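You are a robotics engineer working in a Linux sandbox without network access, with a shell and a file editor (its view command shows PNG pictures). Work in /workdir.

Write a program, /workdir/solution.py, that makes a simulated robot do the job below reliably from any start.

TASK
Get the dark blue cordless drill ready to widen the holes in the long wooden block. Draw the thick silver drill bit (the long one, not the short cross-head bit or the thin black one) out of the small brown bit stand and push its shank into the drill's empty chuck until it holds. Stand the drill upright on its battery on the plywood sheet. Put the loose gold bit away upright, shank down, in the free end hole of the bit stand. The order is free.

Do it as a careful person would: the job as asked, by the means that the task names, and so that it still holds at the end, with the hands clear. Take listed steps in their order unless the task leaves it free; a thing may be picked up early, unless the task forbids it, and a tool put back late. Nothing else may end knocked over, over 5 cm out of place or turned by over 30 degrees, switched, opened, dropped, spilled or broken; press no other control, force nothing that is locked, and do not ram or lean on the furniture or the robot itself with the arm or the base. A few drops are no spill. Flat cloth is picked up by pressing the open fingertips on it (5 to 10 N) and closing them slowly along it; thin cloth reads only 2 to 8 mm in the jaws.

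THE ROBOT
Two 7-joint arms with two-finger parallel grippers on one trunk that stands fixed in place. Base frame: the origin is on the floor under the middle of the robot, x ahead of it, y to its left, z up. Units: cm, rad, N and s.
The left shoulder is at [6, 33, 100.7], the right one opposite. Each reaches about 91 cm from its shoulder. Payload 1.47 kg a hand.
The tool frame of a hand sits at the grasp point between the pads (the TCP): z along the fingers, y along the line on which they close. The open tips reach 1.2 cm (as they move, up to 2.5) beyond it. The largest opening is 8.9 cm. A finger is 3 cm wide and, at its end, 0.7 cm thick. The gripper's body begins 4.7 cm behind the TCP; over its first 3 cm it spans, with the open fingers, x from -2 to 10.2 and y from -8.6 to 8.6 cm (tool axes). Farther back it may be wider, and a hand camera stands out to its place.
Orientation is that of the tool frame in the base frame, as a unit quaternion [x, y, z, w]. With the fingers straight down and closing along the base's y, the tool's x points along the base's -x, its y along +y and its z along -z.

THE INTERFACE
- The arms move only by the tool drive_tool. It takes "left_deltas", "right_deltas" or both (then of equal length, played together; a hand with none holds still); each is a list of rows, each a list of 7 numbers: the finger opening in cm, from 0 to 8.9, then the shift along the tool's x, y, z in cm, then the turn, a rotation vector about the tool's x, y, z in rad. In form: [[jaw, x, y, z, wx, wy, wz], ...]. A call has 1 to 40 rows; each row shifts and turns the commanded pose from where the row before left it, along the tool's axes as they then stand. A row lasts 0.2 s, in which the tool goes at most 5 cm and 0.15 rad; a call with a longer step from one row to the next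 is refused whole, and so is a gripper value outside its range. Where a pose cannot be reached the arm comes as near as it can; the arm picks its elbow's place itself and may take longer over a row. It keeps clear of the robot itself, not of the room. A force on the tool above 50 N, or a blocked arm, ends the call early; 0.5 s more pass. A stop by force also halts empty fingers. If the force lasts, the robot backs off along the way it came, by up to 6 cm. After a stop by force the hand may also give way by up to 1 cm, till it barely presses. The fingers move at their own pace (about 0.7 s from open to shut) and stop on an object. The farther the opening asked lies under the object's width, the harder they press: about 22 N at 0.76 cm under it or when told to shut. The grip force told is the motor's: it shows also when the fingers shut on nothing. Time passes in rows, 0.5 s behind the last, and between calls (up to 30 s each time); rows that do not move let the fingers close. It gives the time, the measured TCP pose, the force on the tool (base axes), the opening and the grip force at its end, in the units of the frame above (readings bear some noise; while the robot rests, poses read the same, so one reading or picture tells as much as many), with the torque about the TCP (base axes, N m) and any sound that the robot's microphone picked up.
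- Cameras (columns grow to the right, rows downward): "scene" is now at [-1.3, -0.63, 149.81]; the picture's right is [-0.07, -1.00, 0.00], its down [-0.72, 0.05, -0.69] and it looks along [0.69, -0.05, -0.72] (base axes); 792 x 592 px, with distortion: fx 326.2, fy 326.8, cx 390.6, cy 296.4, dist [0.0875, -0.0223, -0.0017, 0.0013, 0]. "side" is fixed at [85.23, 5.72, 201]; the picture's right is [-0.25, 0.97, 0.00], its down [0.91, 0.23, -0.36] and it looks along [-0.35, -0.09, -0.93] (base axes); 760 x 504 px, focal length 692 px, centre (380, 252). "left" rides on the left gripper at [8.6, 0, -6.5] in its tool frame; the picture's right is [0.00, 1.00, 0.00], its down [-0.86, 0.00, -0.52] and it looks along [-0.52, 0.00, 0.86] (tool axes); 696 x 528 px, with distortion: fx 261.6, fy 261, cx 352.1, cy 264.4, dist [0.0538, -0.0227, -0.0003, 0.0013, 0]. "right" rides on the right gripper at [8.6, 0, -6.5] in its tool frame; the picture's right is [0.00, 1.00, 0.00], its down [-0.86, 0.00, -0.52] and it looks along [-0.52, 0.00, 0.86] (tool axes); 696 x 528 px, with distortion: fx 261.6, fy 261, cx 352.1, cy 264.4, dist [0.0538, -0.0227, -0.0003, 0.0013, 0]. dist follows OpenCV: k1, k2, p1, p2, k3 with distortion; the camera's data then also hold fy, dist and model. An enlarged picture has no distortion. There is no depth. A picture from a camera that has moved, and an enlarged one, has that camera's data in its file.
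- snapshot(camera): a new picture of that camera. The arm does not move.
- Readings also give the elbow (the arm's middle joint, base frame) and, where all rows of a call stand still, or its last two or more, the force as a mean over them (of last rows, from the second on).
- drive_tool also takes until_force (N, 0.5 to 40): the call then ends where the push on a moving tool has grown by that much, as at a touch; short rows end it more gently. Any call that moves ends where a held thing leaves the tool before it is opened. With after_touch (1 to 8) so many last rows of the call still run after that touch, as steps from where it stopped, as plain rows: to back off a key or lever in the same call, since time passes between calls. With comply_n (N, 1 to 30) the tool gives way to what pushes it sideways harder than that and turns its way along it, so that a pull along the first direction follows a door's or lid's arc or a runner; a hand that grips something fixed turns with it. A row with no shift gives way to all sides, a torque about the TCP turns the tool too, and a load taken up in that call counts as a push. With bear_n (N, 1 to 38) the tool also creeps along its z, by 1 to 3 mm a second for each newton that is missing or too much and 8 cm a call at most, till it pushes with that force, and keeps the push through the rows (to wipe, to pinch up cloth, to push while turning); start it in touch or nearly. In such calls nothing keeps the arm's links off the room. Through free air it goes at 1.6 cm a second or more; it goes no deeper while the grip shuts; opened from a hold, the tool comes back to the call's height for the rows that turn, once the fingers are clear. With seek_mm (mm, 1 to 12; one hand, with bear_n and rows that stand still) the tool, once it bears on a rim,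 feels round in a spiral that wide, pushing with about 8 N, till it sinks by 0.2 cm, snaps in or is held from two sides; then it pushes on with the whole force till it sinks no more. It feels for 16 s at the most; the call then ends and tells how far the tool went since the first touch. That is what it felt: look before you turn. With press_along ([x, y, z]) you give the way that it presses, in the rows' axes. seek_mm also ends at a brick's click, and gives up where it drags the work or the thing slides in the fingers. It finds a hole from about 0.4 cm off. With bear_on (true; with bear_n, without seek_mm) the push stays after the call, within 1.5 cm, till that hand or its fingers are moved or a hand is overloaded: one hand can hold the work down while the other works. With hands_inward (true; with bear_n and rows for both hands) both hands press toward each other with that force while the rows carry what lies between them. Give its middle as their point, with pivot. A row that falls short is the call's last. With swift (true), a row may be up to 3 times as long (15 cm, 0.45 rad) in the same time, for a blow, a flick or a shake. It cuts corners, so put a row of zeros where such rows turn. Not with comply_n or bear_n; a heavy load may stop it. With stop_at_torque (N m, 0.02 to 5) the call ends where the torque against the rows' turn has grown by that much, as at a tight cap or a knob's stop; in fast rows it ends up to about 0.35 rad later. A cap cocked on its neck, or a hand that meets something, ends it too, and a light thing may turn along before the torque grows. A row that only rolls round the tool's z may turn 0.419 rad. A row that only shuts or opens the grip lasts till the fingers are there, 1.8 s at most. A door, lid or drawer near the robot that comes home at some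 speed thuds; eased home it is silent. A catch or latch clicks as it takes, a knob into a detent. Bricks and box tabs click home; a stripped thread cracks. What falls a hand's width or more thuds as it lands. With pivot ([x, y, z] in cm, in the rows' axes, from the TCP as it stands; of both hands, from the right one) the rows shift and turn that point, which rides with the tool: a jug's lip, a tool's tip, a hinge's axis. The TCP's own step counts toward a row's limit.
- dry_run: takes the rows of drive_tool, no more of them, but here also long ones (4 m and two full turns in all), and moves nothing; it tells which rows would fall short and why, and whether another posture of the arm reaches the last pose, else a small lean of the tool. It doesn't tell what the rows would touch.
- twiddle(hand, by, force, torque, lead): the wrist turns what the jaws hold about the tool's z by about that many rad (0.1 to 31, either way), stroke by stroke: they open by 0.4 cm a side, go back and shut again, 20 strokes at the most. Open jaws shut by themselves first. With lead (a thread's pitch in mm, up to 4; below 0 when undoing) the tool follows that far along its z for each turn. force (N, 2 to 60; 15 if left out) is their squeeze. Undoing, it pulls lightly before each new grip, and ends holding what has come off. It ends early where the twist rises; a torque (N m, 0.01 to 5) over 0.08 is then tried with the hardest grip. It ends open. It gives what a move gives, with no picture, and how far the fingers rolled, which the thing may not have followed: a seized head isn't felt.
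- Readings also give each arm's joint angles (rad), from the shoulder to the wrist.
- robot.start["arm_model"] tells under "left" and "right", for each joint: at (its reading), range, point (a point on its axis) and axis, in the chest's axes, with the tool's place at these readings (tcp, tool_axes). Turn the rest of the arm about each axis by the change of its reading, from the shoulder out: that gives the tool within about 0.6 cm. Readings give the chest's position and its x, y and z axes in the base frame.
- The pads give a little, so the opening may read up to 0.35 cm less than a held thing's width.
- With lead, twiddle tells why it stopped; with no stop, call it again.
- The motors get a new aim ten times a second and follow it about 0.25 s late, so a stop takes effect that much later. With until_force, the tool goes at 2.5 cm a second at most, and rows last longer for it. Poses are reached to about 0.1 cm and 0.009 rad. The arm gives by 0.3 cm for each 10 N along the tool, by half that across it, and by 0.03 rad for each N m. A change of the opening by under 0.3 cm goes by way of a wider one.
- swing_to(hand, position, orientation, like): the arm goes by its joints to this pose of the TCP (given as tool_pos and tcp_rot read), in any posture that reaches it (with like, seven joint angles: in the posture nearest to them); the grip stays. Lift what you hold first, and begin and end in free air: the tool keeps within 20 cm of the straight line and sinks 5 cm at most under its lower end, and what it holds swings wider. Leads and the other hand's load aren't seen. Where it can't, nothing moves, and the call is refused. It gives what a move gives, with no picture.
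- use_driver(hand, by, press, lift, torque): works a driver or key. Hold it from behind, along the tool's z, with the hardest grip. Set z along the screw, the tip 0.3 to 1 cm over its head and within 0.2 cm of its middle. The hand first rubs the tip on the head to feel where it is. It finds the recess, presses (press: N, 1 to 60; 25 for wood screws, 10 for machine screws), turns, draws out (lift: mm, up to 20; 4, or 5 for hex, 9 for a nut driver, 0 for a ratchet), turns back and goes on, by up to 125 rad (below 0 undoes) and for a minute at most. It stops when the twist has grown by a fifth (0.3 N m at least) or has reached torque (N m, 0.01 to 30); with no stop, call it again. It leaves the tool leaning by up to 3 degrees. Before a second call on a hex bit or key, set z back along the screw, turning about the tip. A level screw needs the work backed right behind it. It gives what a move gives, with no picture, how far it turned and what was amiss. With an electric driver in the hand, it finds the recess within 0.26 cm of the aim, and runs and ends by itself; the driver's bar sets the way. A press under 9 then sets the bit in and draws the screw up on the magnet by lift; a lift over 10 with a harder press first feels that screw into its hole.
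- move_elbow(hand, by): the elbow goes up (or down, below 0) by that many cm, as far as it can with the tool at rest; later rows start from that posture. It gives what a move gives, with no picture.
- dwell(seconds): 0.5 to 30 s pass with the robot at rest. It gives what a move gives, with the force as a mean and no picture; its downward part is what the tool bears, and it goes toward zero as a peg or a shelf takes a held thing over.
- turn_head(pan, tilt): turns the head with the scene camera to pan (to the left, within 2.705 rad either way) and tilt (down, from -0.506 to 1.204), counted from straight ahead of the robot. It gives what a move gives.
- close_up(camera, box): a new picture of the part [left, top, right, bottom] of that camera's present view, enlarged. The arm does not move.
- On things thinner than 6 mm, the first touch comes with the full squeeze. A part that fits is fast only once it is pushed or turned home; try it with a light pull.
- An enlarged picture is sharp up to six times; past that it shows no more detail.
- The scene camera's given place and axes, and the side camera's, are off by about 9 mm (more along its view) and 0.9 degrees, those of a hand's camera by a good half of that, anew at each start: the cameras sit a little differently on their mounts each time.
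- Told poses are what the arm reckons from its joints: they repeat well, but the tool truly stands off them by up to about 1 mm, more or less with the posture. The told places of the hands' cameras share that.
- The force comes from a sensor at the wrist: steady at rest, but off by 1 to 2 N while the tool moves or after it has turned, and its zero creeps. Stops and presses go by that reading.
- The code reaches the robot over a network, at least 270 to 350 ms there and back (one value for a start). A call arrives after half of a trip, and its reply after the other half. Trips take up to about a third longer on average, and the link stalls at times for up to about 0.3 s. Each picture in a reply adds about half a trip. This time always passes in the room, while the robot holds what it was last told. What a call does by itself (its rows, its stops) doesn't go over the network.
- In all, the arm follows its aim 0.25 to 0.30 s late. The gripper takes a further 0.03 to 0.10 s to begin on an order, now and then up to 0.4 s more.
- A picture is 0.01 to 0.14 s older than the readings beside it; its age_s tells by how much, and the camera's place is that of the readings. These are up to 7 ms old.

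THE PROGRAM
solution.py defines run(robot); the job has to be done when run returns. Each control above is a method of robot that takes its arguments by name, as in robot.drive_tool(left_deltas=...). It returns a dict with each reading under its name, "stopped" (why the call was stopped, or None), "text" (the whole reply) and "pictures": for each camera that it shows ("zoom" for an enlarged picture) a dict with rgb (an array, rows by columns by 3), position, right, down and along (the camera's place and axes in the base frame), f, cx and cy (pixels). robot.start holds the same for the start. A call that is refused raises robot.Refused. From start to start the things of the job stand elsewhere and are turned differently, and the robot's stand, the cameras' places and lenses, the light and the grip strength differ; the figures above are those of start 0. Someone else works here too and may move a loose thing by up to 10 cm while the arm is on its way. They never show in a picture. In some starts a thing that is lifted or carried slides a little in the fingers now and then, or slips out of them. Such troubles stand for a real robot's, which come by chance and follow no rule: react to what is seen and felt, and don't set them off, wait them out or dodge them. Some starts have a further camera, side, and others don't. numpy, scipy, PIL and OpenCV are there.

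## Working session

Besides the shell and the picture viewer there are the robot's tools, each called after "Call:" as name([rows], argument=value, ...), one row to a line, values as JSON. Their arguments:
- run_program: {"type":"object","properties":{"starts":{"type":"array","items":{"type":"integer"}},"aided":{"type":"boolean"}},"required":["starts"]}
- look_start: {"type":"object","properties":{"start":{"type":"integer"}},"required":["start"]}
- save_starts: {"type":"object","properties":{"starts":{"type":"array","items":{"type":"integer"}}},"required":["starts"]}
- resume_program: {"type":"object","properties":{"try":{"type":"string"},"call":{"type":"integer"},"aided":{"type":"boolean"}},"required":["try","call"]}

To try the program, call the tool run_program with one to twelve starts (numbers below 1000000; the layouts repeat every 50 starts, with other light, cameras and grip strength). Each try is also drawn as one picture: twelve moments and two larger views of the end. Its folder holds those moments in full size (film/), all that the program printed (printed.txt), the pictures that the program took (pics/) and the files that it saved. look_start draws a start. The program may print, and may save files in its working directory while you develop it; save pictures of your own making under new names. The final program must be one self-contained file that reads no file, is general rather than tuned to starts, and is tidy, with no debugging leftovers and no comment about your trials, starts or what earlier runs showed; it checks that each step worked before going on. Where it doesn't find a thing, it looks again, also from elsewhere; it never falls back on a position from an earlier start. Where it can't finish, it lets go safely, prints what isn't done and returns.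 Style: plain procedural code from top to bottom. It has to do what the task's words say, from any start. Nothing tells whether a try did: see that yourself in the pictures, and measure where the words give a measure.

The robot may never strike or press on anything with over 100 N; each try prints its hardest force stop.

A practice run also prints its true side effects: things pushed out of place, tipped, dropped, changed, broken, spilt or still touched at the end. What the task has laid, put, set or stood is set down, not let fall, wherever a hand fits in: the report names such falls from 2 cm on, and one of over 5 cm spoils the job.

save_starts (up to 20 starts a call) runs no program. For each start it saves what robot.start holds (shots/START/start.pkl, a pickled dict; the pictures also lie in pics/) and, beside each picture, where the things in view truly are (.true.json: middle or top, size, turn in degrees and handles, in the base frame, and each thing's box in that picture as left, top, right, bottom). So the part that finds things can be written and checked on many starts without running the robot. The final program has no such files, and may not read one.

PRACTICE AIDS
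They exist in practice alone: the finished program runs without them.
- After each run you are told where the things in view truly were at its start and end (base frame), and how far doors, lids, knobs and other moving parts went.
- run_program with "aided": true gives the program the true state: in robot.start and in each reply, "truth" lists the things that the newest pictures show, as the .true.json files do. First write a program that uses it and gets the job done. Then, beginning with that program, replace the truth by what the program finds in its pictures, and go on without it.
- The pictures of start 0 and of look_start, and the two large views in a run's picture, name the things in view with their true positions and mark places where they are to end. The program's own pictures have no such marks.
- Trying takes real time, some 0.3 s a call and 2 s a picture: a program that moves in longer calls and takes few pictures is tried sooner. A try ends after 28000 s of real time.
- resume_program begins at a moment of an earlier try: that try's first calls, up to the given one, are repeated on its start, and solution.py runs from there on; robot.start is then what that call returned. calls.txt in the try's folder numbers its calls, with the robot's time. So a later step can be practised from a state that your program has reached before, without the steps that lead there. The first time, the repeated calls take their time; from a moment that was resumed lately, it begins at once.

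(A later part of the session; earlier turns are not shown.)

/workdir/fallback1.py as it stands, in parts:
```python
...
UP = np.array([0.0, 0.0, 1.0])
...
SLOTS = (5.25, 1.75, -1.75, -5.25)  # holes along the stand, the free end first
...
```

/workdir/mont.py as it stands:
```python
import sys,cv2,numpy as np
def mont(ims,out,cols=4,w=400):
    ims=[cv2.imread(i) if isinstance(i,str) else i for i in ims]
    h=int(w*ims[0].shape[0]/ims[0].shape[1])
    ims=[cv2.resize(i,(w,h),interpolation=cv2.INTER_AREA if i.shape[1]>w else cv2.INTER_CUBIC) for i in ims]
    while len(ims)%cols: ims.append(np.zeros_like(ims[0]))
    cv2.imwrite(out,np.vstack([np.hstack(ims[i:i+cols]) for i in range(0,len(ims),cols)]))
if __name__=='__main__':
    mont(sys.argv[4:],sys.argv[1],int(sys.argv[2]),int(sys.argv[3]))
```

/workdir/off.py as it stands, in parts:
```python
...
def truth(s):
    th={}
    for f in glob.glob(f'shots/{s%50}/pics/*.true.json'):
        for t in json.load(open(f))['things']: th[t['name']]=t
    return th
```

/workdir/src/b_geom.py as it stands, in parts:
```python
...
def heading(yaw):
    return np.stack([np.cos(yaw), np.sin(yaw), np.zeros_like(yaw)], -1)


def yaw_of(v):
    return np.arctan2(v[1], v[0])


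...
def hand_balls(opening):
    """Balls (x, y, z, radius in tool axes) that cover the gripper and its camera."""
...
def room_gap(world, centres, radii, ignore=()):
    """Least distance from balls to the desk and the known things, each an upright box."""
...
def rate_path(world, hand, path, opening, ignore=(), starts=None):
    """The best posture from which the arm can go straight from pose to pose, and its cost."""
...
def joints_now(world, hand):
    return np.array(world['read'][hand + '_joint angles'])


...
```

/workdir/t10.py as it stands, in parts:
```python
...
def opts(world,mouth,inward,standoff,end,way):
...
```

```bash
cd /workdir && sed -n 331,520p src/g_steps.py; cat t10.py; cat ed.py; cat lt.sh
```

```text
        place, tool = pose_now(world, 'left')
        along = np.array([np.sign(way @ tool[:, 0]), 0, 0])
        world['held'] = (((middle - place) @ way + BIT_LENGTH / 2) * along + (FINGER_END - 0.3) * UP, along)
    if not holds(world, 'left'):
        glide(world, 'left', path[1:2], 2)
        raise Trouble(f'the fingers missed the {kind} bit')
    return ready


def pick_up_bit(world, kind, near):
    """Take a lying bit by its flutes; one that lies too near other things is first slid into the open."""
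    for _ in range(4):
        if pinch_bit(world, kind, near):
            lift_bit(world)
            break
        near = drag_bit(world)
    if not holds(world, 'left'):
        raise Trouble(f'the {kind} bit did not come up with the fingers')


def line_up(world, mouth, inward, radius, standoff):
    """Bring the held bit before a hole and let the head measure the two; give the hole's place and the tool's axes."""
    sight = unit(mouth - world['whole']['scene']['place'])
    for _ in range(3):
        end, way = world['held']
        aligned, sideways = Rotation.align_vectors([inward], [way])[0].as_matrix(), np.cross([0, 1, 0], way)
        options = []
        for roll, lean in itertools.product(np.radians(np.arange(0, 360, 10)), (0, 0.05, -0.05)):
            tool = turn(inward, roll) @ aligned @ turn([0, 1, 0], lean)
            near = mouth - tool @ end - standoff * inward
            path = [(near + 1.5 * tool @ sideways, tool), (near, tool), (near + (standoff + HOLE_DEPTH) * inward, tool)]
            options.append((10 * max(0.6 - abs(tool[:, 1] @ sight), 0) + 40 * abs(lean), path, lean))
        path, _ = reach(world, 'left', options, 0.8, ['drill'])
        print('line up', _, path[0][1][:, 2], path[0][1][:, 1] @ sight)
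        pictures, poses = [], []
        for pose in path[:2]:
            glide(world, 'left', [pose], 1)
            snap(world, 'left')
            pictures.append(snap(world, 'scene', mouth - 0.7 * standoff * inward, standoff + 2))
            poses.append(pose_now(world, 'left'))
        keep('held', world, pictures, poses, mouth, inward)
        if not holds(world, 'left'):
            raise Trouble('the bit has slipped out')
        world['held'] = find_held_bit(pictures, poses, end, way) or (end, way)
        print('was', end, way)
        slip = angle_about(np.array([0, 1, 0]), way, world['held'][1])
        if abs(slip) < 0.06:
            break
    tool = path[0][1]
    sideways = tool @ sideways
    seen = find_hole(pictures[-1], sheet_of_points(mouth, (1, 1), 0.015, unit(np.cross(tool[:, 1], inward)), tool[:, 1]), radius)
    if seen is not None and world['held'][0] is not end:
        mouth = mouth + (seen - mouth) @ sideways * sideways
    return mouth, tool, pictures[-1]


def depth_in(world, mouth, inward):
    place, tool = pose_now(world, 'left')
    return (place + tool @ world['held'][0] - mouth) @ inward


def feel_for_hole(world, mouth, inward, tool):
    """Try light touches, each at the likeliest place left, till the shank slides in; tell whether it did."""
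    end = world['held'][0]
    spots = sheet_of_points(mouth, (0.6, 0.6), 0.02, unit(np.cross(tool[:, 1], inward)), tool[:, 1])
    chance = np.exp(-np.linalg.norm(spots - mouth, axis=-1) / 0.12)
    glide(world, 'left', [(mouth - inward - tool @ end, tool)], 0.4, until_force=4)
    for _ in range(45):
        aim = spots.reshape(-1, 3)[ndimage.gaussian_filter(chance, 2.5).argmax()] - tool @ end
        back = (pose_now(world, 'left')[0] - 0.25 * inward, tool)
        before = (aim + (depth_in(world, mouth, inward) - 0.25) * inward, tool)
        glide(world, 'left', [back, before, (aim + 1.1 * inward, tool)], 0.06, until_force=3)
        place, actual = pose_now(world, 'left')
        print('peck', (place + actual @ end - mouth) @ tool, world['read']['left_opening'])
        if not holds(world, 'left') or depth_in(world, mouth, inward) > 0.7:
            return holds(world, 'left')
        missed = np.linalg.norm(np.cross(spots - place - actual @ end, inward), axis=-1)
        chance *= 1 - 0.9 * np.exp(-(missed / 0.085) ** 4)
    return False


def push_home(world, mouth, inward):
    """Push the bit into the chuck, harder if need be, till it stands a light pull; tell whether it does."""
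    for force in (14, 22, 30):
        shift_by(world, 'left', (3.8 - depth_in(world, mouth, inward)) * inward, 0.1, until_force=force)
        home = 'snap' in world['read'].get('heard', '') or depth_in(world, mouth, inward) > 2.1
        print('push', force, depth_in(world, mouth, inward), home)
        rest(world, 'left')
        if home and shift_by(world, 'left', -inward, 0.05, until_force=5):
            return holds(world, 'left')
    return False


def stow_bit(world, kind, near):
    """See to it that a bit stands shank down in its slot of the stand, picking it up if it lies about; give the slot."""
    slot, hole, filled = locate_stand(world)[kind]
    if filled:
        return slot
    if hole is None:
        raise Trouble(f'the hole for the {kind} bit is not in sight')
    if not holds(world, 'left'):
        pick_up_bit(world, kind, near)
    hole, tool, picture = line_up(world, hole, -UP, HOLE_RADIUS, 9)
    if not stand_has_moved(world, picture) and feel_for_hole(world, hole, -UP, tool):
        bottom = shift_by(world, 'left', (HOLE_DEPTH + 0.6 - depth_in(world, hole, -UP)) * tool @ world['held'][1], 0.06, until_force=3)
        print('seated', bottom, depth_in(world, hole, -UP))
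        if bottom and depth_in(world, hole, -UP) > 1.3:
            set_jaw(world, 'left', PINCH)
            shift_by(world, 'left', -1.5 * tool[:, 2], 0.5)
    shift_by(world, 'left', 10 * UP, 1)
    if holds(world, 'left') and (kind == 'silver' or world['failures'] % 2):
        lay_bit_down(world)
    if holds(world, 'left') or not locate_stand(world)[kind][2]:
        raise Trouble(f'the {kind} bit is not in its hole')
    return slot


def fit_silver_bit(world):
    """Push the silver bit into the chuck while the right hand steadies the drill."""
    if not holds(world, 'right'):
        if not on_plywood(world):
            stand_drill(world)
        steady_drill(world)
    mouth, inward = locate_chuck(world)
    if not holds(world, 'left'):
        draw_bit(world, stow_bit(world, 'silver', np.r_[(mouth + world['stand'][0])[:2] / 2, world['desk']]))
    mouth, tool, _ = line_up(world, mouth, inward, BORE_RADIUS, 5)
    world['fitted'] = feel_for_hole(world, mouth, inward, tool) and push_home(world, mouth, inward)
    if world['fitted']:
        set_jaw(world, 'left', 3)
    shift_by(world, 'left', -8 * inward, 1)
    note_drill(world, *world['drill'])
    if not world['fitted']:
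        raise Trouble('the silver bit did not go into the chuck')


def put_gold_bit_away(world):
    stow_bit(world, 'gold', world['stand'][0])


# ---------------------------------------------------------------- the job

def free_hands(world):
    """Leave whatever the hands still hold standing or lying safely."""
    if holds(world, 'right'):
        release_drill(world)
    if holds(world, 'left'):
        lay_bit_down(world)


def withdraw(world):
    free_hands(world)
    park(world, 'left')


def attempt(world, step, name, tries=12):
    """Repeat a step till it works; tell whether it did."""
    for failures in range(tries):
        world['failures'] = failures
        try:
            if world['jaw']['left'] == 0 and not holds(world, 'left'):
                set_jaw(world, 'left', PINCH)
            step(world)
            return True
        except (Trouble, world['robot'].Refused) as trouble:
            print(f'Trouble in {name}: {trouble}')
    print(f'Not done: {name}')
    return False


def run(robot):
    robot = Spy(robot)
    world = new_world(robot)
    if not attempt(world, survey, 'finding the things on the desk', 3):
        print('Not done: standing the drill on the plywood, fitting the silver bit and putting the gold bit away')
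        return
    if attempt(world, stand_drill, 'standing the drill on the plywood', 5):
        attempt(world, fit_silver_bit, 'fitting the silver bit')
        attempt(world, free_hands, 'letting go of the drill', 3)
        attempt(world, stand_drill, 'leaving the drill upright on the plywood', 3)
    else:
        print('Not done: fitting the silver bit')
    attempt(world, put_gold_bit_away, 'putting the gold bit away')
    attempt(world, withdraw, 'moving the hands clear', 3)
exec(open('off.py').read())
def opts(world,mouth,inward,standoff,end,way):
    sight=unit(mouth-np.array([-1,0,150.]))
    aligned, sideways = Rotation.align_vectors([inward], [way])[0].as_matrix(), np.cross([0, 1, 0], way)
    options=[]
    for roll in np.radians(np.arange(0, 360, 15)):
        tool = turn(inward, roll) @ aligned
        near = mouth - tool @ end - standoff * inward
        path = [(near + 1.5 * tool @ sideways, tool), (near, tool), (near + (standoff + HOLE_DEPTH) * inward, tool)]
        options.append((10 * max(0.6 - abs(tool[:, 1] @ sight), 0), path, round(abs(tool[:, 1] @ sight),2)))
    return options
for d in sys.argv[1:]:
    w,a=pickle.load(open(sorted(glob.glob(f'runs/{d}/*lying.pkl'))[-1],'rb'))
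    middle=a[1]; hole=w['stand'][0]+SLOTS[0]*heading(w['stand'][1]); q0=joints_now(w,'left'); M=w['model']['left']
    out=[]
    for yaw in (180,135,225,90,270,0):
        w['read']['left_joint angles']=q0
        way=heading(r_(yaw)); tool, grip = pointing(yaw_of(way), np.pi / 2, np.pi), middle - 2.5 * way + (FINGER_END - 0.3) * UP
        try: q=choose_path(w,'left',[(0,[(grip,tool),(grip+11*UP,tool)],0)],PINCH)[0]
        except Trouble: out.append(f'{yaw}:nopinch'); continue
        w['read']['left_joint angles']=q
        O=opts(w,hole,-UP,9,np.array([-7.25,0,2.15]),np.array([-1.,0,0]))
        D=[]
        for own,path,tag in O:
            g=path[0]
            for k,lead in enumerate(([(grip+2*UP,tool),(np.r_[grip[:2],g[0][2]],g[1])],[(grip+2*UP,tool),(np.r_[grip[:2],g[0][2]],tool@turn(turn_between(tool,g[1]),0.5))])):
                D.append((own+2*k,[(grip,tool)]+lead+path,(k,tag)))
        t=time.time()
        try: _,p,tag,c=choose_path(w,'left',D,0.8,(),q[None]); out.append(f'{yaw}:{c:.0f}@{np.degrees(yaw_of(p[-1][1][:,2])):.0f},{tag[0]},{tag[1]}')
        except Trouble: out.append(f'{yaw}:NONE')
    print(d,middle[:2].round(),hole[:2].round(),*out,'%.1fs'%(time.time()-t),flush=True)
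import re
def sub(f,a,b):
    s=open(f).read(); assert s.count(a)==1,(f,a,s.count(a)); open(f,'w').write(s.replace(a,b))
def fn(f,name,new):
    s=open(f).read(); m=re.search(r'^def '+name+r'\(.*?(?=^\n\n(?:def |# ---)|\Z)',s,re.S|re.M); assert m,name
    open(f,'w').write(s[:m.start()]+new.strip('\n')+'\n'+s[m.end():])
A,B,C,D,E,G=('src/'+n+'.py' for n in ('a_head','b_geom','c_see','d_cal','e_find','g_steps'))
for d in "$@"; do echo -n "== $d: "; grep "^pinch\|^drag\|^Trouble\|^Not done\|Error\|REFUSED\|^carry\|^held\|^peck\|^push\|^seated\|^gold in\|left the tool\|thud" $d/log.txt | sed -E 's/^peck.*/p/; s/^   # ([0-9]+ [a-z_<]+).*(left the tool|thud).*/\1 \2/; s/([0-9]\.[0-9]{2})[0-9]+/\1/g; s/  +/ /g; s/ # REFUSED.*/REF/; s/^(held.*\] [0-9.]+ [-0-9.]+) .*/\1/' | cut -c1-130 | tr '\n' ';' ; echo; done
```

```bash
cd /workdir && cat src/c_see.py src/d_cal.py src/e_find.py
```

```text
# ---------------------------------------------------------------- pictures

def as_picture(world, camera, shown):
    lens = np.array([[shown['f'], 0, shown['cx'] - 0.5], [0, shown.get('fy', shown['f']), shown['cy'] - 0.5], [0, 0, 1]])
    axes = Rotation.from_matrix(np.column_stack([shown['right'], shown['down'], shown['along']])).as_matrix()
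    balls = [arm_balls(world['model'][hand], joints_now(world, hand), world['read'][hand + '_opening']) for hand in world['model']]
    picture = {'camera': camera, 'rgb': np.asarray(shown['rgb'], np.uint8), 'told': (np.array(shown['position'], float), axes),
               'lens': lens, 'dist': np.array(shown.get('dist', np.zeros(5)), float),
               'balls': np.vstack([np.column_stack([centres[0], radii]) for centres, radii in balls])}
    if camera != 'scene':  # keep the tool's place in step with its camera's
        world['offset'][camera] = shown['position'] - axes @ EYE_AXES.T @ EYE - world['read'][camera + '_tool_pos']
    return remount(picture, world['mount'][camera])


def remount(picture, error):
    """Correct the told camera pose by the shift and turn of its mount."""
    place, axes = picture['told']
    picture['place'], picture['axes'] = place + axes @ error[:3], axes @ turn(error[3:], 1)
    return picture


def project(picture, points):
    local = (points - picture['place']) @ picture['axes']
    depth = np.maximum(local[..., 2], 0.4 * np.hypot(local[..., 0], local[..., 1]) + 1e-6)
    x, y = local[..., 0] / depth, local[..., 1] / depth
    (k1, k2, p1, p2, k3), lens, square = picture['dist'], picture['lens'], x * x + y * y
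    swell = 1 + square * (k1 + square * (k2 + square * k3)) + 2 * (p1 * y + p2 * x)
    swell = np.where(square < 4, swell, 1)
    return np.stack([lens[0, 0] * (x * swell + p2 * square) + lens[0, 2], lens[1, 1] * (y * swell + p1 * square) + lens[1, 2]], -1)


def sights(picture, pixels):
    """Lines of sight in the camera's axes."""
    flat = cv2.undistortPoints(np.array(pixels, float).reshape(-1, 1, 2), picture['lens'], picture['dist'])[:, 0]
    return unit(np.column_stack([flat, np.ones(len(flat))]))


def snap(world, camera, point=None, radius=0):
    """A new picture, enlarged round a point if one is given."""
    if point is None:
        world['whole'][camera] = as_picture(world, camera, world['robot'].snapshot(camera=camera)['pictures'][camera])
        return world['whole'][camera]
    view = dict(world['whole'][camera])
    if camera != 'scene':
        place, tool = pose_now(world, camera)
        view['place'], view['axes'] = place + tool @ EYE, tool @ EYE_AXES
    size = np.array(view['rgb'].shape[1::-1])
    corners = project(view, point + radius * np.vstack([view['axes'].T[:2], -view['axes'].T[:2]]))
    half = np.clip((np.ptp(corners, axis=0) / size).max(), 1 / 6, 1) * size / 2
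    middle = np.clip(corners.mean(0), half, size - half)
    box = np.r_[middle - half, middle + half].round().astype(int).tolist()
    return as_picture(world, camera, world['robot'].close_up(camera=camera, box=box)['pictures']['zoom'])


def eye_pose(target, yaw, pitch, roll, distance):
    """The tool pose from which the hand's camera sees a target just clear of the fingers (angles in degrees)."""
    tool = pointing(*np.radians([yaw, pitch, roll]))
    return target - tool @ (EYE + distance * unit([-0.3, 0, 0.95])), tool


def sheet_of_points(middle, half, step, across=(1, 0, 0), down=(0, 1, 0)):
    """A grid of points in a plane, level unless other directions are given for its columns and rows."""
    columns, rows = (step * np.arange(-round(h / step), round(h / step) + 1) for h in half)
    return middle + np.multiply.outer(rows, down)[:, None] + np.multiply.outer(columns, across)


def colours(picture, points, unhidden=False):
    """The colours seen at a grid of points; NaN outside the picture and, if asked, where the robot hides them."""
    rgb = picture['rgb'].astype(np.float32)
    if unhidden:
        rows, columns = np.mgrid[2:rgb.shape[0]:4, 2:rgb.shape[1]:4]
        offsets, radii = (picture['balls'][:, :3] - picture['place']) @ picture['axes'], np.maximum(picture['balls'][:, 3] + 0.3, 1.2)
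        reach = np.sqrt(np.maximum((offsets ** 2).sum(1) - radii ** 2, 0))
        in_front = (reach > 2) & (reach < np.linalg.norm(points - picture['place'], axis=-1).max())
        hit = ((sights(picture, np.dstack([columns, rows])) @ offsets.T > reach) & in_front).any(1)
        rgb[cv2.resize(hit.reshape(rows.shape).astype(np.uint8), rgb.shape[1::-1]) > 0] = np.nan
    return cv2.remap(rgb, project(picture, points).astype(np.float32), None, cv2.INTER_LINEAR, borderValue=(np.nan,) * 3)


def look_from(world, target, yaw, dip, distance, radius):
    """An enlarged picture by the left hand, looking as nearly as it can toward yaw and down by dip degrees."""
    wanted = pointing(yaw, np.radians(dip))[:, 2]
    options = []
    for angles in itertools.product(range(0, 360, 15), range(0, 91, 15), (0, 90, 180, 270)):
        place, tool = eye_pose(target, *angles, distance)
        options.append((100 * (1 - unit(target - place - tool @ EYE) @ wanted), [(place, tool)], None))
    reach(world, 'left', options, world['read']['left_opening'])
    rest(world, 'left', 1)
    return snap(world, 'left', target, radius)


# ---------------------------------------------------------------- camera mounts

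def landmarks(picture, height):
    """Lines of sight and descriptors of features, found in the picture as it would look from above."""
    points = sheet_of_points(np.array([60, 5, height]), (45, 75), 0.15)
    grey = colours(picture, points, True).mean(2)
    usable = cv2.erode(np.isfinite(grey).astype(np.uint8), np.ones((15, 15)))
    grey = np.log(np.nan_to_num(grey, nan=100) + 30)
    grey = np.clip(128 + 400 * (grey - cv2.GaussianBlur(grey, None, 15)), 0, 255).astype(np.uint8)
    spots, looks = cv2.SIFT_create(2500).detectAndCompute(grey, usable)
    places = points[0, 0] + 0.15 * np.array([(spot.pt[0] - 0.25, spot.pt[1] - 0.25, 0) for spot in spots])
    return unit(places - picture['place']) @ picture['axes'], looks


def meeting(first, first_sights, second, second_sights):
    """Where pairs of lines of sight meet, and by what angle they miss each other."""
    a, b, base = first_sights @ first['axes'].T, second_sights @ second['axes'].T, second['place'] - first['place']
    normal = np.cross(a, b)
    size = np.linalg.norm(normal, axis=1)
    far_a, far_b = (np.sum(np.cross(base, v) * normal, 1) / size ** 2 for v in (b, a))
    return first['place'] + a * far_a[:, None], normal @ base / size / np.hypot(far_a, far_b)


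def calibrate(world, pictures):
    """Find how the cameras sit on their mounts, and the desk's height, from features seen in several pictures."""
    marks = [landmarks(picture, world['desk'] + PLYWOOD_THICK) for picture in pictures]
    pairs = []
    for i, j in itertools.combinations(range(len(pictures)), 2):
        found = cv2.BFMatcher().knnMatch(marks[i][1], marks[j][1], k=2)
        found = np.array([(m.queryIdx, m.trainIdx) for m, n in found if m.distance < 0.75 * n.distance], int).reshape(-1, 2)
        a, b = marks[i][0][found[:, 0]], marks[j][0][found[:, 1]]
        points, miss = meeting(pictures[i], a, pictures[j], b)
        sound = (abs(miss) < 0.05) & (points[:, 2] > -20) & (points[:, 2] < 110)
        pairs.append((pictures[i], a[sound], pictures[j], b[sound]))

    def misses(errors):
        world['mount'].update(left=errors[:6], scene=errors[6:])
        for picture in pictures:
            remount(picture, world['mount'][picture['camera']])
        return np.concatenate([meeting(*pair)[1] for pair in pairs])

    errors = np.zeros(12)
    for slack in (0.01, 0.003, 0.001):
        errors = least_squares(misses, errors, loss='cauchy', f_scale=slack, x_scale=np.tile([1, 1, 1, 0.02, 0.02, 0.02], 2)).x
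    heights = np.concatenate([meeting(*pair)[0][:, 2] for pair in pairs])[abs(misses(errors)) < 0.002]
    common = max(np.arange(60, 90, 0.1), key=lambda level: np.sum(abs(heights - level) < 0.3))
    world['desk'] = np.median(heights[abs(heights - common) < 0.4]) - PLYWOOD_THICK


# ---------------------------------------------------------------- finding things

def ramp(value, zero, one):
    return np.clip((value - zero) / (one - zero), 0, 1)


def tint(rgb):
    """Lightness, redness and yellowness as logarithms."""
    red, green, blue = np.moveaxis(np.log(rgb + 8), -1, 0)
    return np.stack([(red + green + blue) / 3, red - green, green - blue], -1)


def desk_tint(world, pictures):
    """The grey of the desk as one camera sees it; all colours are judged against it."""
    points = sheet_of_points(np.array([65, 15, world['desk']]), (25, 45), 0.5)
    seen = np.vstack([tint(colours(picture, points, True)).reshape(-1, 3) for picture in pictures])
    seen = seen[seen[:, 0] > np.nanpercentile(seen[:, 0], 90) - 0.5]
    return np.median(seen[seen[:, 2] < np.percentile(seen[:, 2], 15) + 0.06], 0)


def shade(world, picture, points, kind, unhidden=True):
    """How much each point looks like a kind of surface, from 0 to 1."""
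    light, red, yellow = np.moveaxis(tint(colours(picture, points, unhidden)) - world['grey'][picture['camera']], -1, 0)
    return {'dark': ramp(light, -0.4, -0.9),
            'black': ramp(light, -0.9, -1.4),
            'red': ramp(red, 0.5, 0.8),
            'desk': ramp(abs(yellow), 0.2, 0.1) * ramp(light, -0.7, -0.4),
            'pale wood': ramp(yellow, 0.05, 0.11) * ramp(light, -0.6, -0.35),
            'brown': ramp(red, 0.09, 0.15) * ramp(light, -1.0, -0.7),
            'orange': ramp(red, 0.12, 0.25) * ramp(yellow, 0.3, 0.55) * ramp(light, -1.4, -1.0),
            'gold': ramp(red, 0.03, 0.1) * ramp(yellow, 0.22, 0.38),
            'violet': ramp(yellow, -0.25, -0.36)}[kind]


def agreed(world, pictures, points, kind, power=2):
    """The shade of points over all pictures that show them; only what truly lies at the points agrees."""
    shades = np.array([shade(world, picture, points, kind) for picture in pictures])
    return (np.nansum(shades, 0) / np.maximum(np.isfinite(shades).sum(0), len(pictures) / 3)) ** power


def patch(u, v, half_length, half_width, rim=0):
    """Weights that average over a rectangle, less the average over a rim round it."""
    step = np.hypot(u[0, 1] - u[0, 0], v[0, 1] - v[0, 0])
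    beyond = np.maximum(abs(u) - half_length, abs(v) - half_width)
    inner = ramp(beyond, step / 2, -step / 2)
    outer = ramp(beyond - rim, step / 2, -step / 2) - inner
    return inner / inner.sum() - outer / max(outer.sum(), 1e-9)


def hoop(u, v, radius, width):
    """Weights that average along a circle."""
    weights = np.exp(-0.5 * ((np.hypot(u, v) - radius) / width) ** 2)
    return weights / weights.sum()


def best_fit(points, layers, size, yaws):
    """Place, yaw and score of the best fit of a pattern; a layer is a map and a function that gives its weights."""
    step = np.linalg.norm(points[0, 1] - points[0, 0])
    near = sheet_of_points(np.zeros(3), (size, size), step)
    best = (None, None, -np.inf)
    for yaw in yaws:
        u, v = near @ heading(yaw), near @ heading(yaw + np.pi / 2)
        score = sum(cv2.filter2D(np.float32(layer), -1, weights(u, v), borderType=cv2.BORDER_CONSTANT) for layer, weights in layers)
        if score.max() > best[2]:
            best = (points.reshape(-1, 3)[score.argmax()], yaw, score.max())
    return best


def work_area(world, height, step):
    return sheet_of_points(np.array([62, 0, world['desk'] + height]), (38, 66), step)


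def find_fixtures(world, pictures):
    """Note the wooden block and the clamp as obstacles, and the spots with room to set the drill or a bit down."""
    points = work_area(world, BLOCK_HEIGHT, 0.4)
    holes = (agreed(world, pictures, points, 'dark'), lambda u, v: hoop(abs(u) - 7.6, v, 0, 0.4) - hoop(abs(u) - 7.6, v, 1.8, 0.4))
    wood = (agreed(world, pictures, points, 'pale wood'), lambda u, v: patch(u, v, 17, 4))
    top, yaw, score = best_fit(points, [holes, wood], 18, np.radians(np.arange(0, 180, 3)))
    print('block', top, np.degrees(yaw), score)
    if score < 1.15:
        raise Trouble('the wooden block is not in sight')
    world['boxes']['block'] = (top, np.array([19.6, 5.7]), yaw)
    points = work_area(world, 6, 0.4)
    clamp = (agreed(world, pictures, points, 'violet'), lambda u, v: patch(u, v, 5, 1))
    top, yaw, score = best_fit(points, [clamp], 6, np.radians(np.arange(0, 180, 10)))
    print('clamp', top, np.degrees(yaw), score)
    if score > 0.1:
        world['boxes']['clamp'] = (top + 3 * UP, np.array([9, 2.5]), yaw)
    points = work_area(world, PLYWOOD_THICK, 1)
    sheet = np.uint8(ndimage.binary_opening(agreed(world, pictures, points, 'pale wood') > 0.3, iterations=8))
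    sheet = cv2.fillConvexPoly(sheet, cv2.convexHull(cv2.findNonZero(sheet)), 1) if sheet.any() else sheet
    roomy = (ndimage.distance_transform_edt(np.pad(sheet, 1))[1:-1, 1:-1] > 23) & (room_gap(world, points[..., None, :] + 7 * UP, np.zeros(1)) > 9.9)
    print('ply', roomy.sum(), points[roomy].min(0), points[roomy].max(0))
    if not roomy.any():
        raise Trouble('the plywood sheet is not in sight')
    world['spots'], world['plywood'] = points[roomy], KDTree(points[sheet > 0, :2])
    points = work_area(world, 0, 1)
    world['bare'] = np.vstack([points[ndimage.binary_erosion(agreed(world, pictures, points, 'desk') > 0.4, iterations=9)], world['spots']])


def surface_under(world, points):
    """The height of the desk, the plywood or the block under points."""
    top, half, yaw = world['boxes']['block']
    on_block = (abs((points - top) @ turn(UP, yaw))[..., :2] < half).all(-1)
    return np.where(on_block, top[2], world['desk'] + PLYWOOD_THICK * (world['plywood'].query(points[..., :2])[0] < 0.8))


def find_ring(world, pictures, near, doubt):
    """The exact middle of the drill's orange ring, or None."""
    points = sheet_of_points(near, (doubt + 4, doubt + 4), 0.04)
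    orange = np.nansum([shade(world, picture, points, 'orange', False) for picture in pictures], 0) / len(pictures)
    place, _, score = best_fit(points, [(orange, lambda u, v: hoop(u, v, RING_RADIUS, 0.1) - hoop(u, v, 3.4, 0.2))], 4, [0.0])
    print('ring', place, score)
    return place if score > 0.035 and np.linalg.norm(place - near) < doubt else None


def find_drill(world, pictures):
    """The middle of the upright drill's orange ring and the yaw of its chuck, or None."""
    fits = []
    for base in (0, PLYWOOD_THICK):
        points = work_area(world, base + RING_HEIGHT, 0.4)
        ring = (agreed(world, pictures, points, 'orange', 1), lambda u, v: 2 * (hoop(u, v, RING_RADIUS, 0.25) - hoop(u, v, 4, 0.4)))
        body = (agreed(world, pictures, points - 3 * UP, 'dark'), lambda u, v: patch(u, v, 1.5, 1.5) / 2)
        handle = (agreed(world, pictures, points - 16 * UP, 'dark'), lambda u, v: patch(u, v, 1, 1) / 2)
        battery = (agreed(world, pictures, points - 22.6 * UP, 'dark'), lambda u, v: patch(u - 2, v, 6, 3.5, 1))
        chuck = (agreed(world, pictures, points + CHUCK_RISE * UP, 'dark'), lambda u, v: patch(u - 4.2, v, 1.6, 1.3, 1) / 2)
        fits.append(best_fit(points, [ring, body, handle, battery, chuck], 10.5, np.radians(np.arange(0, 360, 4))))
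    place, yaw, score = max(fits, key=lambda fit: fit[2])
    print('drill', place, np.degrees(yaw), score)
    ring = find_ring(world, pictures, np.r_[place[:2], surface_under(world, place) + RING_HEIGHT], 2)
    return (ring, yaw) if score > 1.3 and ring is not None else None


def fit_stand(world, pictures, points, yaws):
    """The middle of the stand's top among level points at its height and the yaw of its row of holes, or None."""
    top = (agreed(world, pictures, points, 'brown'), lambda u, v: patch(u, v, 7, 3, 1.2))
    place, yaw, score = best_fit(points, [top], 9.5, yaws)
    print('stand', place, np.degrees(yaw), score)
    return (place, yaw) if score > 0.45 else None


def find_stand(world, pictures):
    return fit_stand(world, pictures, work_area(world, STAND_HEIGHT, 0.4), np.radians(np.arange(0, 180, 6)))


def stand_has_moved(world, picture):
    middle, yaw = world['stand']
    top = sheet_of_points(middle, (6.6, 2.6), 0.2, heading(yaw), heading(yaw + np.pi / 2))
    print('stand moved?', np.mean(shade(world, picture, top, 'brown') < 0.2), np.mean(np.isnan(shade(world, picture, top, 'brown'))))
    return np.mean(shade(world, picture, top, 'brown') < 0.2) > 0.25


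def read_stand(world, pictures, middle, yaw):
    """For each slot, how much it looks empty, like the thin black bit and like the red-banded cross-head bit."""
    side, above = pictures[0], pictures[-1]
    looks = []
    for along in SLOTS:
        hole = middle + along * heading(yaw)
        column = sheet_of_points(hole + 3.5 * UP, (0.6, 3), 0.05, heading(yaw), UP)
        empty = shade(world, above, sheet_of_points(hole, (0.25, 0.25), 0.05), 'black', False)
        black, red = (np.nan_to_num(shade(world, side, column, kind, False)) for kind in ('black', 'red'))
        looks.append([np.nan_to_num(empty).mean(), black.max(1).mean(), 8 * red.mean()])
    print('slots', np.array(looks).T)
    return np.array(looks)


def gold_stands_in(world, picture, hole, yaw):
    """Whether golden flutes rise over a hole of the stand."""
    flutes = sheet_of_points(hole + 3.8 * UP, (0.7, 2.8), 0.05, heading(yaw), UP)
    print('gold in', np.nan_to_num(shade(world, picture, flutes, 'gold', False)).max(1).mean())
    return np.nan_to_num(shade(world, picture, flutes, 'gold', False)).max(1).mean() > 0.8


def find_hole(picture, points, radius):
    """The middle of a round dark opening in a sheet of points, or None."""
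    step = np.linalg.norm(points[0, 1] - points[0, 0])
    light = cv2.GaussianBlur(np.log(np.nan_to_num(colours(picture, points).mean(2)) + 2), None, 0.025 / step)
    ways = heading(np.radians(np.arange(0, 360, 15)))[:, :2] / step
    outside, inside = (np.array([ndimage.shift(light, (radius + side) * way, order=1, mode='nearest') for way in ways])
                       for side in (0.05, -0.05))
    score = np.sqrt(np.maximum(outside - inside, 0)).mean(0)
    print('hole', score.max(), points.reshape(-1, 3)[score.argmax()])
    return points.reshape(-1, 3)[score.argmax()] if score.max() > 0.7 else None


def locate_hole(pictures, points, radius):
    """Where the lines of sight to an opening cross, or None if they do not."""
    seen = [(find_hole(picture, points, radius), picture['place']) for picture in pictures]
    seen = np.array([(point, unit(point - eye)) for point, eye in seen if point is not None])
    if len(seen) < 2:
        return None
    across = np.eye(3) - seen[:, 1, :, None] * seen[:, 1, None]
    place = np.linalg.lstsq(across.sum(0), apply(across, seen[:, 0]).sum(0), rcond=None)[0]
    print('hole', place, np.linalg.norm(apply(across, place - seen[:, 0]), axis=1))
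    return place if np.linalg.norm(apply(across, place - seen[:, 0]), axis=1).max() < 0.15 else None


def metal_maps(world, pictures, points):
    """Where narrow things stand out from the surface round them, and where these are grey; over all pictures."""
    size = 2 * int(1.5 / np.linalg.norm(points[0, 1] - points[0, 0])) + 1
    maps = []
    for picture in pictures:
        rgb = colours(picture, points, True)
        odd = tint(rgb) - tint(np.float32(cv2.medianBlur(np.uint8(np.nan_to_num(colours(picture, points))), size)))
        odd = ramp(np.linalg.norm(odd * [1, 2, 2], axis=-1), 0.05, 0.25)
        light, _, yellow = np.moveaxis(tint(rgb) - world['grey'][picture['camera']], -1, 0)
        maps.append([odd, odd * ramp(abs(yellow), 0.25, 0.15) * ramp(light, -1.3, -0.9)])
    return np.nansum(maps, 0) / np.maximum(np.isfinite(maps).sum(0), len(pictures) / 2)


def fit_bit(world, pictures, points, kind, yaws, possible=True):
    """The middle of a level gold or silver bit among the possible points at its height, its yaw and a score."""
    odd, grey = metal_maps(world, pictures, points) * possible
    whole = lambda u, v: patch(u, v, 4.7, 0.3) - patch(u, abs(v) - 1, 4.7, 0.25) / 2 - patch(abs(u) - 5.6, v, 0.5, 0.3) / 2
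    layers = [(grey, whole)]
    if kind == 'gold':
        gold = agreed(world, pictures, points, 'gold', 1) * possible
        layers = [(odd / 2, whole), (gold / 2, lambda u, v: patch(u + 1.5, v, 3.2, 0.3, 0.6))]
    found = best_fit(points, layers, 6.5, yaws)
    print('bit', found[0], np.degrees(found[1]), found[2])
    return found


def find_lying_bit(world, pictures, kind):
    """The middle and yaw of a bit that lies on the desk, the plywood or the block, or None."""
    fits = []
    for base in (0, PLYWOOD_THICK, BLOCK_HEIGHT):
        points = sheet_of_points(np.array([58, 0, world['desk'] + base + 0.35]), (36, 55), 0.18)
        possible = abs(points[..., 2] - surface_under(world, points)) < 0.6
        for decoy in world['decoys']:
            possible &= np.linalg.norm(points - decoy, axis=-1) > 3
        fits.append(fit_bit(world, pictures, points, kind, np.radians(np.arange(0, 360, 5)), possible))
    middle, yaw, score = max(fits, key=lambda fit: fit[2])
    if score > 0.45:
        return middle, yaw
    world['decoys'] = []
    return None


def toward_shank(picture, middle, yaw):
    """The direction from a lying bit's middle to its smooth end, or None if neither end shows flutes."""
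    ways = (heading(yaw), -heading(yaw))
    ends = [tint(colours(picture, sheet_of_points(middle + 3.2 * way, (1, 0.2), 0.05, way, np.cross(UP, way)))) for way in ways]
    ripples = [np.nan_to_num(end.std(1), nan=1).mean() for end in ends]
    print('ends', np.array(ripples))
    return ways[np.argmin(ripples)] if max(ripples) > 0.05 else None


def find_held_bit(pictures, poses, end, way):
    """The shank's end and direction (tool axes) of the bit in the fingers, from what differs between two pictures."""
    if np.isnan(colours(pictures[-1], (poses[-1][0] + poses[-1][1] @ end)[None, None], True)).any():
        print('held bit hidden')
        return None
    flat = sheet_of_points(np.array([end[0], end[2], 0]), (7, 7), 0.04)
    changes = []
    for place, tool in poses:
        first, second = (tint(cv2.blur(colours(picture, place + flat[..., [0, 2, 1]] @ tool.T), (3, 3))) for picture in pictures)
        changes.append(ramp(np.linalg.norm((first - second) * [1, 2, 2], axis=-1), 0.06, 0.16))
    moving = np.nan_to_num(np.min(changes, 0)) * ((abs(flat[..., 0]) > 1.6) | (flat[..., 1] > FINGER_END))
    shank = lambda u, v: patch(u + 2, v, 2, 0.33) - patch(u + 1.5, abs(v) - 0.7, 1.5, 0.33) - patch(u - 0.6, v, 0.6, 0.33) / 3
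    place, yaw, score = best_fit(flat, [(moving, shank)], 4.2, yaw_of(way[[0, 2]]) + np.radians(np.arange(-45, 46)))
    way, sight = heading(yaw)[[0, 2, 1]], unit(poses[0][0] - pictures[0]['place']) @ poses[0][1]
    rim = 0.33 * abs(sight @ way) / max(abs(sight[1]), 0.2)
    print('held', place[[0, 2, 1]] - rim * way, np.degrees(yaw), score, sight)
    return (place[[0, 2, 1]] - rim * way, way) if score > 0.6 and abs(sight[1]) > 0.3 else None
```

```bash
cd /workdir && cat off.py; ls runs | tail -30; grep -h "^line up" runs/033*/log.txt runs/031*/log.txt | cut -c1-100; sh lt.sh runs/033*18*
```

```text
import glob,json,pickle,time,sys
for f in sorted(glob.glob('src/[a-z]_*.py')): exec(compile(open(f).read(),f,'exec'))
np.set_printoptions(precision=2,suppress=True,linewidth=190)
r_=np.radians
from mont import mont
class Fake:
    def __init__(s,n): s.start=pickle.load(open(f'shots/{n}/start.pkl','rb'))
def truth(s):
    th={}
    for f in glob.glob(f'shots/{s%50}/pics/*.true.json'):
        for t in json.load(open(f))['things']: th[t['name']]=t
    return th
023_start5
024_start27
025_start27
026_start27
027_start27
028_start15
028_start24
028_start27
029_start24
030_start27
031_start0
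031_start12
031_start15
031_start20
031_start3
031_start9
032_start1
032_start2
033_start10
033_start11
033_start13
033_start14
033_start16
033_start17
033_start18
033_start19
033_start22
033_start4
033_start6
033_start8
line up 0 [ 0.74 -0.67  0.  ] -0.6077115917232503
line up 0 [ 0.17 -0.98  0.  ] -0.7077117772289996
line up 0 [ 0.74 -0.67 -0.  ] -0.6001903262463018
line up 0 [ 0.17 -0.98  0.  ] -0.5772355623172505
line up 0 [ 0.17 -0.98 -0.09] -0.5772355623172505
line up 0 [ 0.75 -0.66 -0.  ] 0.6120709209547309
line up 0 [ 0.34 -0.94  0.  ] -0.5942466057717984
line up 0 [ 0.77 -0.64  0.  ] -0.613136614526445
line up 0 [ 0.17 -0.98  0.  ] -0.7072889206598111
line up 0 [ 0.76 -0.65  0.  ] -0.6698495894870571
line up 0 [-0.17 -0.98  0.  ] -0.5971086646878903
line up 0 [ 0.74 -0.67  0.  ] -0.6640192515031677
line up 0 [ 0.76 -0.65 -0.  ] 0.5943988971832396
line up 0 [ 0.79 -0.62 -0.  ] -0.6020035041040931
line up 0 [ 0. -1.  0.] -0.6203616558621614
line up 0 [ 0.78 -0.62 -0.  ] -0.6077921250927958
line up 0 [ 0.17 -0.98  0.  ] -0.7139908998508502
line up 0 [ 0.76 -0.65 -0.  ] -0.6132820880777018
line up 0 [ 0.34 -0.94  0.  ] -0.708081507927703
line up 0 [ 0.76 -0.65  0.  ] -0.6089460168515376
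line up 0 [ 0. -1.  0.] -0.6285615045382282
line up 0 [ 0.75 -0.66  0.  ] 0.5985485118018873
line up 0 [ 0.17 -0.98  0.  ] -0.5765485099406139
line up 0 [ 0.73 -0.68  0.  ] -0.6136296779441501
line up 0 [ 0. -1.  0.] -0.6052788972627243
line up 0 [ 0.77 -0.64  0.  ] -0.6052296327103417
line up 0 [ 0.17 -0.98  0.  ] -0.695596137297308
line up 0 [ 0.74 -0.68  0.  ] -0.6098278119777922
line up 0 [-0.17 -0.98  0.  ] -0.6297601376619448
line up 0 [ 0.73 -0.68  0.  ] -0.6219418743949344
line up 0 [ 0. -1.  0.] -0.6890658441603117
line up 0 [ 0.8 -0.6  0. ] -0.5777989718242016
line up 0 [ 0. -1.  0.] -0.5928853270314742
line up 0 [ 0.76 -0.65  0.  ] 0.6147880662256556
line up 0 [-0.17 -0.98  0.  ] -0.5944179940410697
== runs/033_start18: carry 95 [ 57. -31. 106.33];held [0.08 0. 7.99] 91.00 0.93;p;p;p;push 14 2.69 True;pinch True 2.5;Trouble in putting the gold bit away: the fingers missed the gold bit;pinch True 2.50;REF;REF;258 travel<reach<line_up<stow_bit thud;Trouble in putting the gold bit away: the left arm was stopped on its way;Trouble in putting the gold bit away: the gold bit is not in sight;Trouble in putting the gold bit away: the gold bit is not in sight;Trouble in putting the gold bit away: the gold bit is not in sight;Trouble in putting the gold bit away: the gold bit is not in sight;Trouble in putting the gold bit away: the gold bit is not in sight;Trouble in putting the gold bit away: the gold bit is not in sight;Trouble in putting the gold bit away: the gold bit is not in sight;Trouble in putting the gold bit away: the gold bit is not in sight;Trouble in putting the gold bit away: the gold bit is not in sight;Trouble in putting the gold bit away: the gold bit is not in sight;Not done: putting the gold bit away;
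```

```bash
cd /workdir && grep -n "25[0-9] \|REFUSED" runs/033_start18/log.txt | cut -c1-330 | tail -16; cat > t11.py <<'E'
exec(open('t10.py').read().split('for d in')[0])
for d in sys.argv[1:]:
    w,a=pickle.load(open(sorted(glob.glob(f'runs/{d}/*lying.pkl'))[-1],'rb'))
    middle=a[1]; hole=w['stand'][0]+SLOTS[0]*heading(w['stand'][1]); q0=joints_now(w,'left'); M=w['model']['left']
    print(middle,np.degrees(a[2]),hole,np.degrees(w['stand'][1]),{k:(v[0],v[1],round(np.degrees(v[2]))) for k,v in w['boxes'].items()})
    O=opts(w,hole,-UP,9,np.array([-7.25,0,2.15]),np.array([-1.,0,0]))
    for own,path,tag in O:
        q,c=rate_path(w,'left',path,0.8)
        balls=hand_balls(0.8)
        gap = min(room_gap(w, place + balls[:, :3] @ tool.T, balls[:, 3]) for place, tool in path)
        print(round(np.degrees(yaw_of(path[0][1][:,2]))),'own %.1f'%own,tag,'cost %.1f'%c,'gap %.1f'%gap,q)
E
python3 t11.py 033_start18
```

```text
317:hole 1.3121252 [56.1  17.47 78.53]
342:   # 250 play<rest<set_jaw<pinch_bit l t 501.2 [47.32, 11.56, 90.64] F [0.3, 0.1, -0.3] op 1.59 0.1 q [ 0.6  0.1 -0.1  2.2  0.   0.9  0.5]  {'_mean force': [0.24, 0.04, -0.16]}
343:   # 251 close_up {'camera': 'left', 'box': [227, 107, 479, 298]}
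345:   # 252 play<glide<pinch_bit<pick_up_bit l t 508.8 [51.36, 11.47, 78.55] F [0.1, -0.2, 0.0] op 1.59 0.1 q [ 0.6  0.4 -0.1  2.1  0.1  0.6  0.4]  
346:   # 253 play<glide<shift_by<pinch_bit l t 512.1 [51.41, 11.51, 77.58] F [0.0, 0.4, 0.3] op 1.59 0.0 q [ 0.6  0.4 -0.1  2.1  0.1  0.6  0.4] in row 13 (left hand): TOUCH 
347:   # 254 play<glide<shift_by<pinch_bit l t 513.6 [51.39, 11.5, 77.58] F [0.4, 1.0, 3.4] op 1.59 0.0 q [ 0.6  0.4 -0.1  2.1  0.1  0.6  0.4]  
348:   # 255 play<rest<set_jaw<pinch_bit l t 515.5 [51.41, 11.49, 77.54] F [0.7, 0.8, 3.6] op 0.56 26.8 q [ 0.6  0.4 -0.1  2.1  0.1  0.6  0.4]  {'_mean force': [0.43, 1.01, 3.72]}
349:   # 256 play<glide<lift_bit<pick_up_bit l t 520.6 [51.35, 11.45, 100.34] F [-0.5, 2.3, -0.1] op 0.56 27.2 q [ 0.8 -0.1 -0.   2.6 -2.3  1.1  2.7]  
350:   # REFUSED swing_to it found no way there; nothing moved
351:   # 257 travel<reach<line_up<stow_bit l t 526.0 [19.71, 52.83, 94.99] F [0.9, 3.9, -0.3] op 0.56 27.2 q [ 0.4 -0.1 -0.3  2.8 -1.   1.8  2.7]  
352:   # REFUSED swing_to it found no way there; nothing moved
353:   # 258 travel<reach<line_up<stow_bit l t 529.8 [18.53, 32.1, 95.1] F [1.7, 3.6, 0.4] op 0.0 23.0 q [-0.3  0.3  0.2  2.3  0.1  2.1  2.5] (left hand): the held thing left the tool {'heard': 'thud'}
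355:   # 259 play<rest<set_jaw<attempt l t 531.5 [18.55, 32.06, 95.11] F [1.6, 3.1, 0.5] op 1.59 0.1 q [-0.3  0.3  0.2  2.3  0.1  2.1  2.5]  {'_mean force': [1.45, 3.1, 0.55]}
[48.82 11.7  75.48] 180.0 [56.11 17.41 78.53] 269.70000000000005 {'block': (array([ 57.2 , -12.8 ,  85.23]), array([19.6,  5.7]), 0), 'clamp': (array([40.8 , -3.6 , 84.13]), array([9. , 2.5]), 150), 'drill': (array([ 55.73, -31.76, 109.48]), array([4.5, 3.2]), 140), 'battery': (array([ 55.12, -31.24,  83.88]), array([6.5, 3.8]), 140), 'stand': (array([56.14, 22.66, 78.53]), array([7, 3]), 270), 0: (array([56.11, 17.41, 78.53]), array([0.3, 0.3]), 270), 1: (array([56.13, 20.91, 85.63]), array([0.3, 0.3]), 270), 2: (array([56.15, 24.41, 78.53]), array([0.3, 0.3]), 270), 3: (array([56.17, 27.91, 83.5 ]), array([0.3, 0.3]), 270), 'fitted bit': (array([ 49.6 , -26.61, 108.18]), array([3.8, 0.8]), 140)}
180 own 4.1 0.19 cost inf gap 1.9 None
165 own 2.6 0.34 cost inf gap 2.0 None
150 own 1.3 0.47 cost inf gap 2.1 None
135 own 0.3 0.57 cost inf gap -0.0 None
120 own 0.0 0.62 cost inf gap -4.4 None
105 own 0.0 0.64 cost inf gap -6.8 None
90 own 0.0 0.61 cost 260.5 gap -6.8 [ 0.78  1.   -0.07  1.15 -1.06  2.15  2.28]
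75 own 0.6 0.54 cost 257.7 gap -6.8 [ 0.81  0.78 -0.03  1.54 -1.18  1.94  2.39]
60 own 1.6 0.44 cost 219.9 gap -5.7 [ 1.33  0.69 -0.63  1.88 -1.1   1.47  2.39]
45 own 3.0 0.3 cost 221.8 gap -5.8 [ 1.78  0.8  -1.12  2.16 -1.12  1.01  2.44]
30 own 4.6 0.14 cost 150.4 gap -2.9 [-0.45  0.8   1.3   2.42 -2.26  2.05  2.39]
15 own 5.8 0.02 cost 2.0 gap 2.0 [-0.71  0.62  1.37  2.6  -2.45  1.73  2.44]
0 own 4.1 0.19 cost 119.9 gap 2.0 [ 2.03  0.85 -1.46  2.55 -2.52  0.71 -2.69]
-15 own 2.6 0.34 cost 173.6 gap 1.8 [ 1.56  1.67 -1.37  2.65  0.23 -1.37  1.57]
-30 own 1.3 0.47 cost 3.5 gap 1.4 [-1.42  0.9   1.47  2.58  2.66  0.77  2.54]
-45 own 0.3 0.57 cost 6.1 gap 0.5 [ 1.3   0.38 -1.31  2.61  2.43  1.5  -2.59]
-60 own 0.0 0.62 cost 115.5 gap -0.7 [ 1.09  0.68 -1.28  2.47  2.25  1.9  -2.44]
-75 own 0.0 0.64 cost 134.1 gap -2.1 [-1.3   0.94  1.28  2.24  1.08  0.8  -2.44]
-90 own 0.0 0.61 cost 127.0 gap -1.6 [-0.91  0.72  0.83  1.97  1.08  1.32 -2.39]
-105 own 0.6 0.54 cost 133.0 gap -2.1 [-0.34  0.72  0.19  1.65  1.15  1.8  -2.39]
-120 own 1.6 0.44 cost 116.9 gap -0.8 [-0.14  0.93 -0.03  1.28  1.14  2.11 -2.34]
-135 own 3.0 0.3 cost 234.6 gap 0.5 [ 0.25  1.48 -1.23  0.77  2.35  2.8  -2.08]
-150 own 4.6 0.14 cost inf gap 1.4 None
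-165 own 5.8 0.02 cost inf gap 1.8 None
```

```bash
cd /workdir && cat > t12.py <<'E'
exec(open('off.py').read())
for d in sorted(glob.glob('runs/033*')):
    w,a=pickle.load(open(sorted(glob.glob(f'{d}/*lying.pkl'))[-1],'rb'))
    print(d,w['bare'].min(0),w['bare'].max(0),len(w['bare']))
for k,v in truth(17).items(): print(k,{a:b for a,b in v.items() if a not in('name','box')})
E
python3 t12.py; ls runs/033_start17 | head -20; ls runs/033_start17/film
```

```text
runs/033_start10 [ 54.   -40.    74.94] [72.   57.   76.14] 602
runs/033_start11 [ 48.   -39.    74.94] [91.   57.   76.14] 528
runs/033_start13 [ 49.   -39.    74.87] [91.   57.   76.07] 531
runs/033_start14 [ 49.   -39.    74.93] [91.   57.   76.13] 573
runs/033_start16 [ 49.   -34.    75.12] [91.   57.   76.32] 485
runs/033_start17 [ 54.   -34.    75.03] [91.   57.   76.23] 414
runs/033_start18 [ 49.   -43.    75.13] [67.   57.   76.33] 561
runs/033_start19 [ 49.   -39.    74.99] [91.   57.   76.19] 559
runs/033_start22 [ 54.   -40.    75.11] [73.   57.   76.31] 592
runs/033_start4 [ 54.   -39.    75.03] [72.   57.   76.23] 609
runs/033_start6 [ 54. -39.  75.] [73.  57.  76.2] 537
runs/033_start8 [ 49.   -43.    74.86] [67.   57.   76.06] 591
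drill chuck {'centre': [70.0, 31.1, 106.2], 'moves': 'turns', 'axis': [0.0, -1.0, 0.0], 'pivot': [70.0, 32.7, 106.2], 'now': -0.0, 'shut_open': [0.0, 360.0]}
cordless angle drill {'centre': [70.0, 33.1, 94.4], 'size': [11.9, 7.0, 27.4], 'yaw': -90.0, 'tilt': 0, 'foot_top_z': [80.6, 108.1]}
plywood sheet {'top': [67.0, -22.0, 76.2], 'size': [54.0, 40.0], 'yaw': 90.0}
gold drill bit {'centre': [59.7, 20.0, 75.3], 'size': [0.7, 0.7, 9.5], 'yaw': 90.0, 'tilt': 90, 'foot_top_z': [75.0, 75.7]}
first bit stand hole {'top': [59.5, 36.3, 76.0], 'size': [0.9, 0.9], 'yaw': 44.0}
calls.txt
film
film.png
k01_chuck.pkl
k02_stand.pkl
k03_held.pkl
k04_stand.pkl
k05_lying.pkl
k06_stand.pkl
k07_lying.pkl
k08_stand.pkl
k09_lying.pkl
k10_stand.pkl
k11_lying.pkl
k12_stand.pkl
k13_stand.pkl
k14_lying.pkl
k15_stand.pkl
k16_lying.pkl
k17_stand.pkl
00_0s.png
01_35s.png
02_104s.png
03_148s.png
04_215s.png
05_299s.png
06_466s.png
07_652s.png
08_763s.png
09_893s.png
10_1075s.png
11_1189s.png
```

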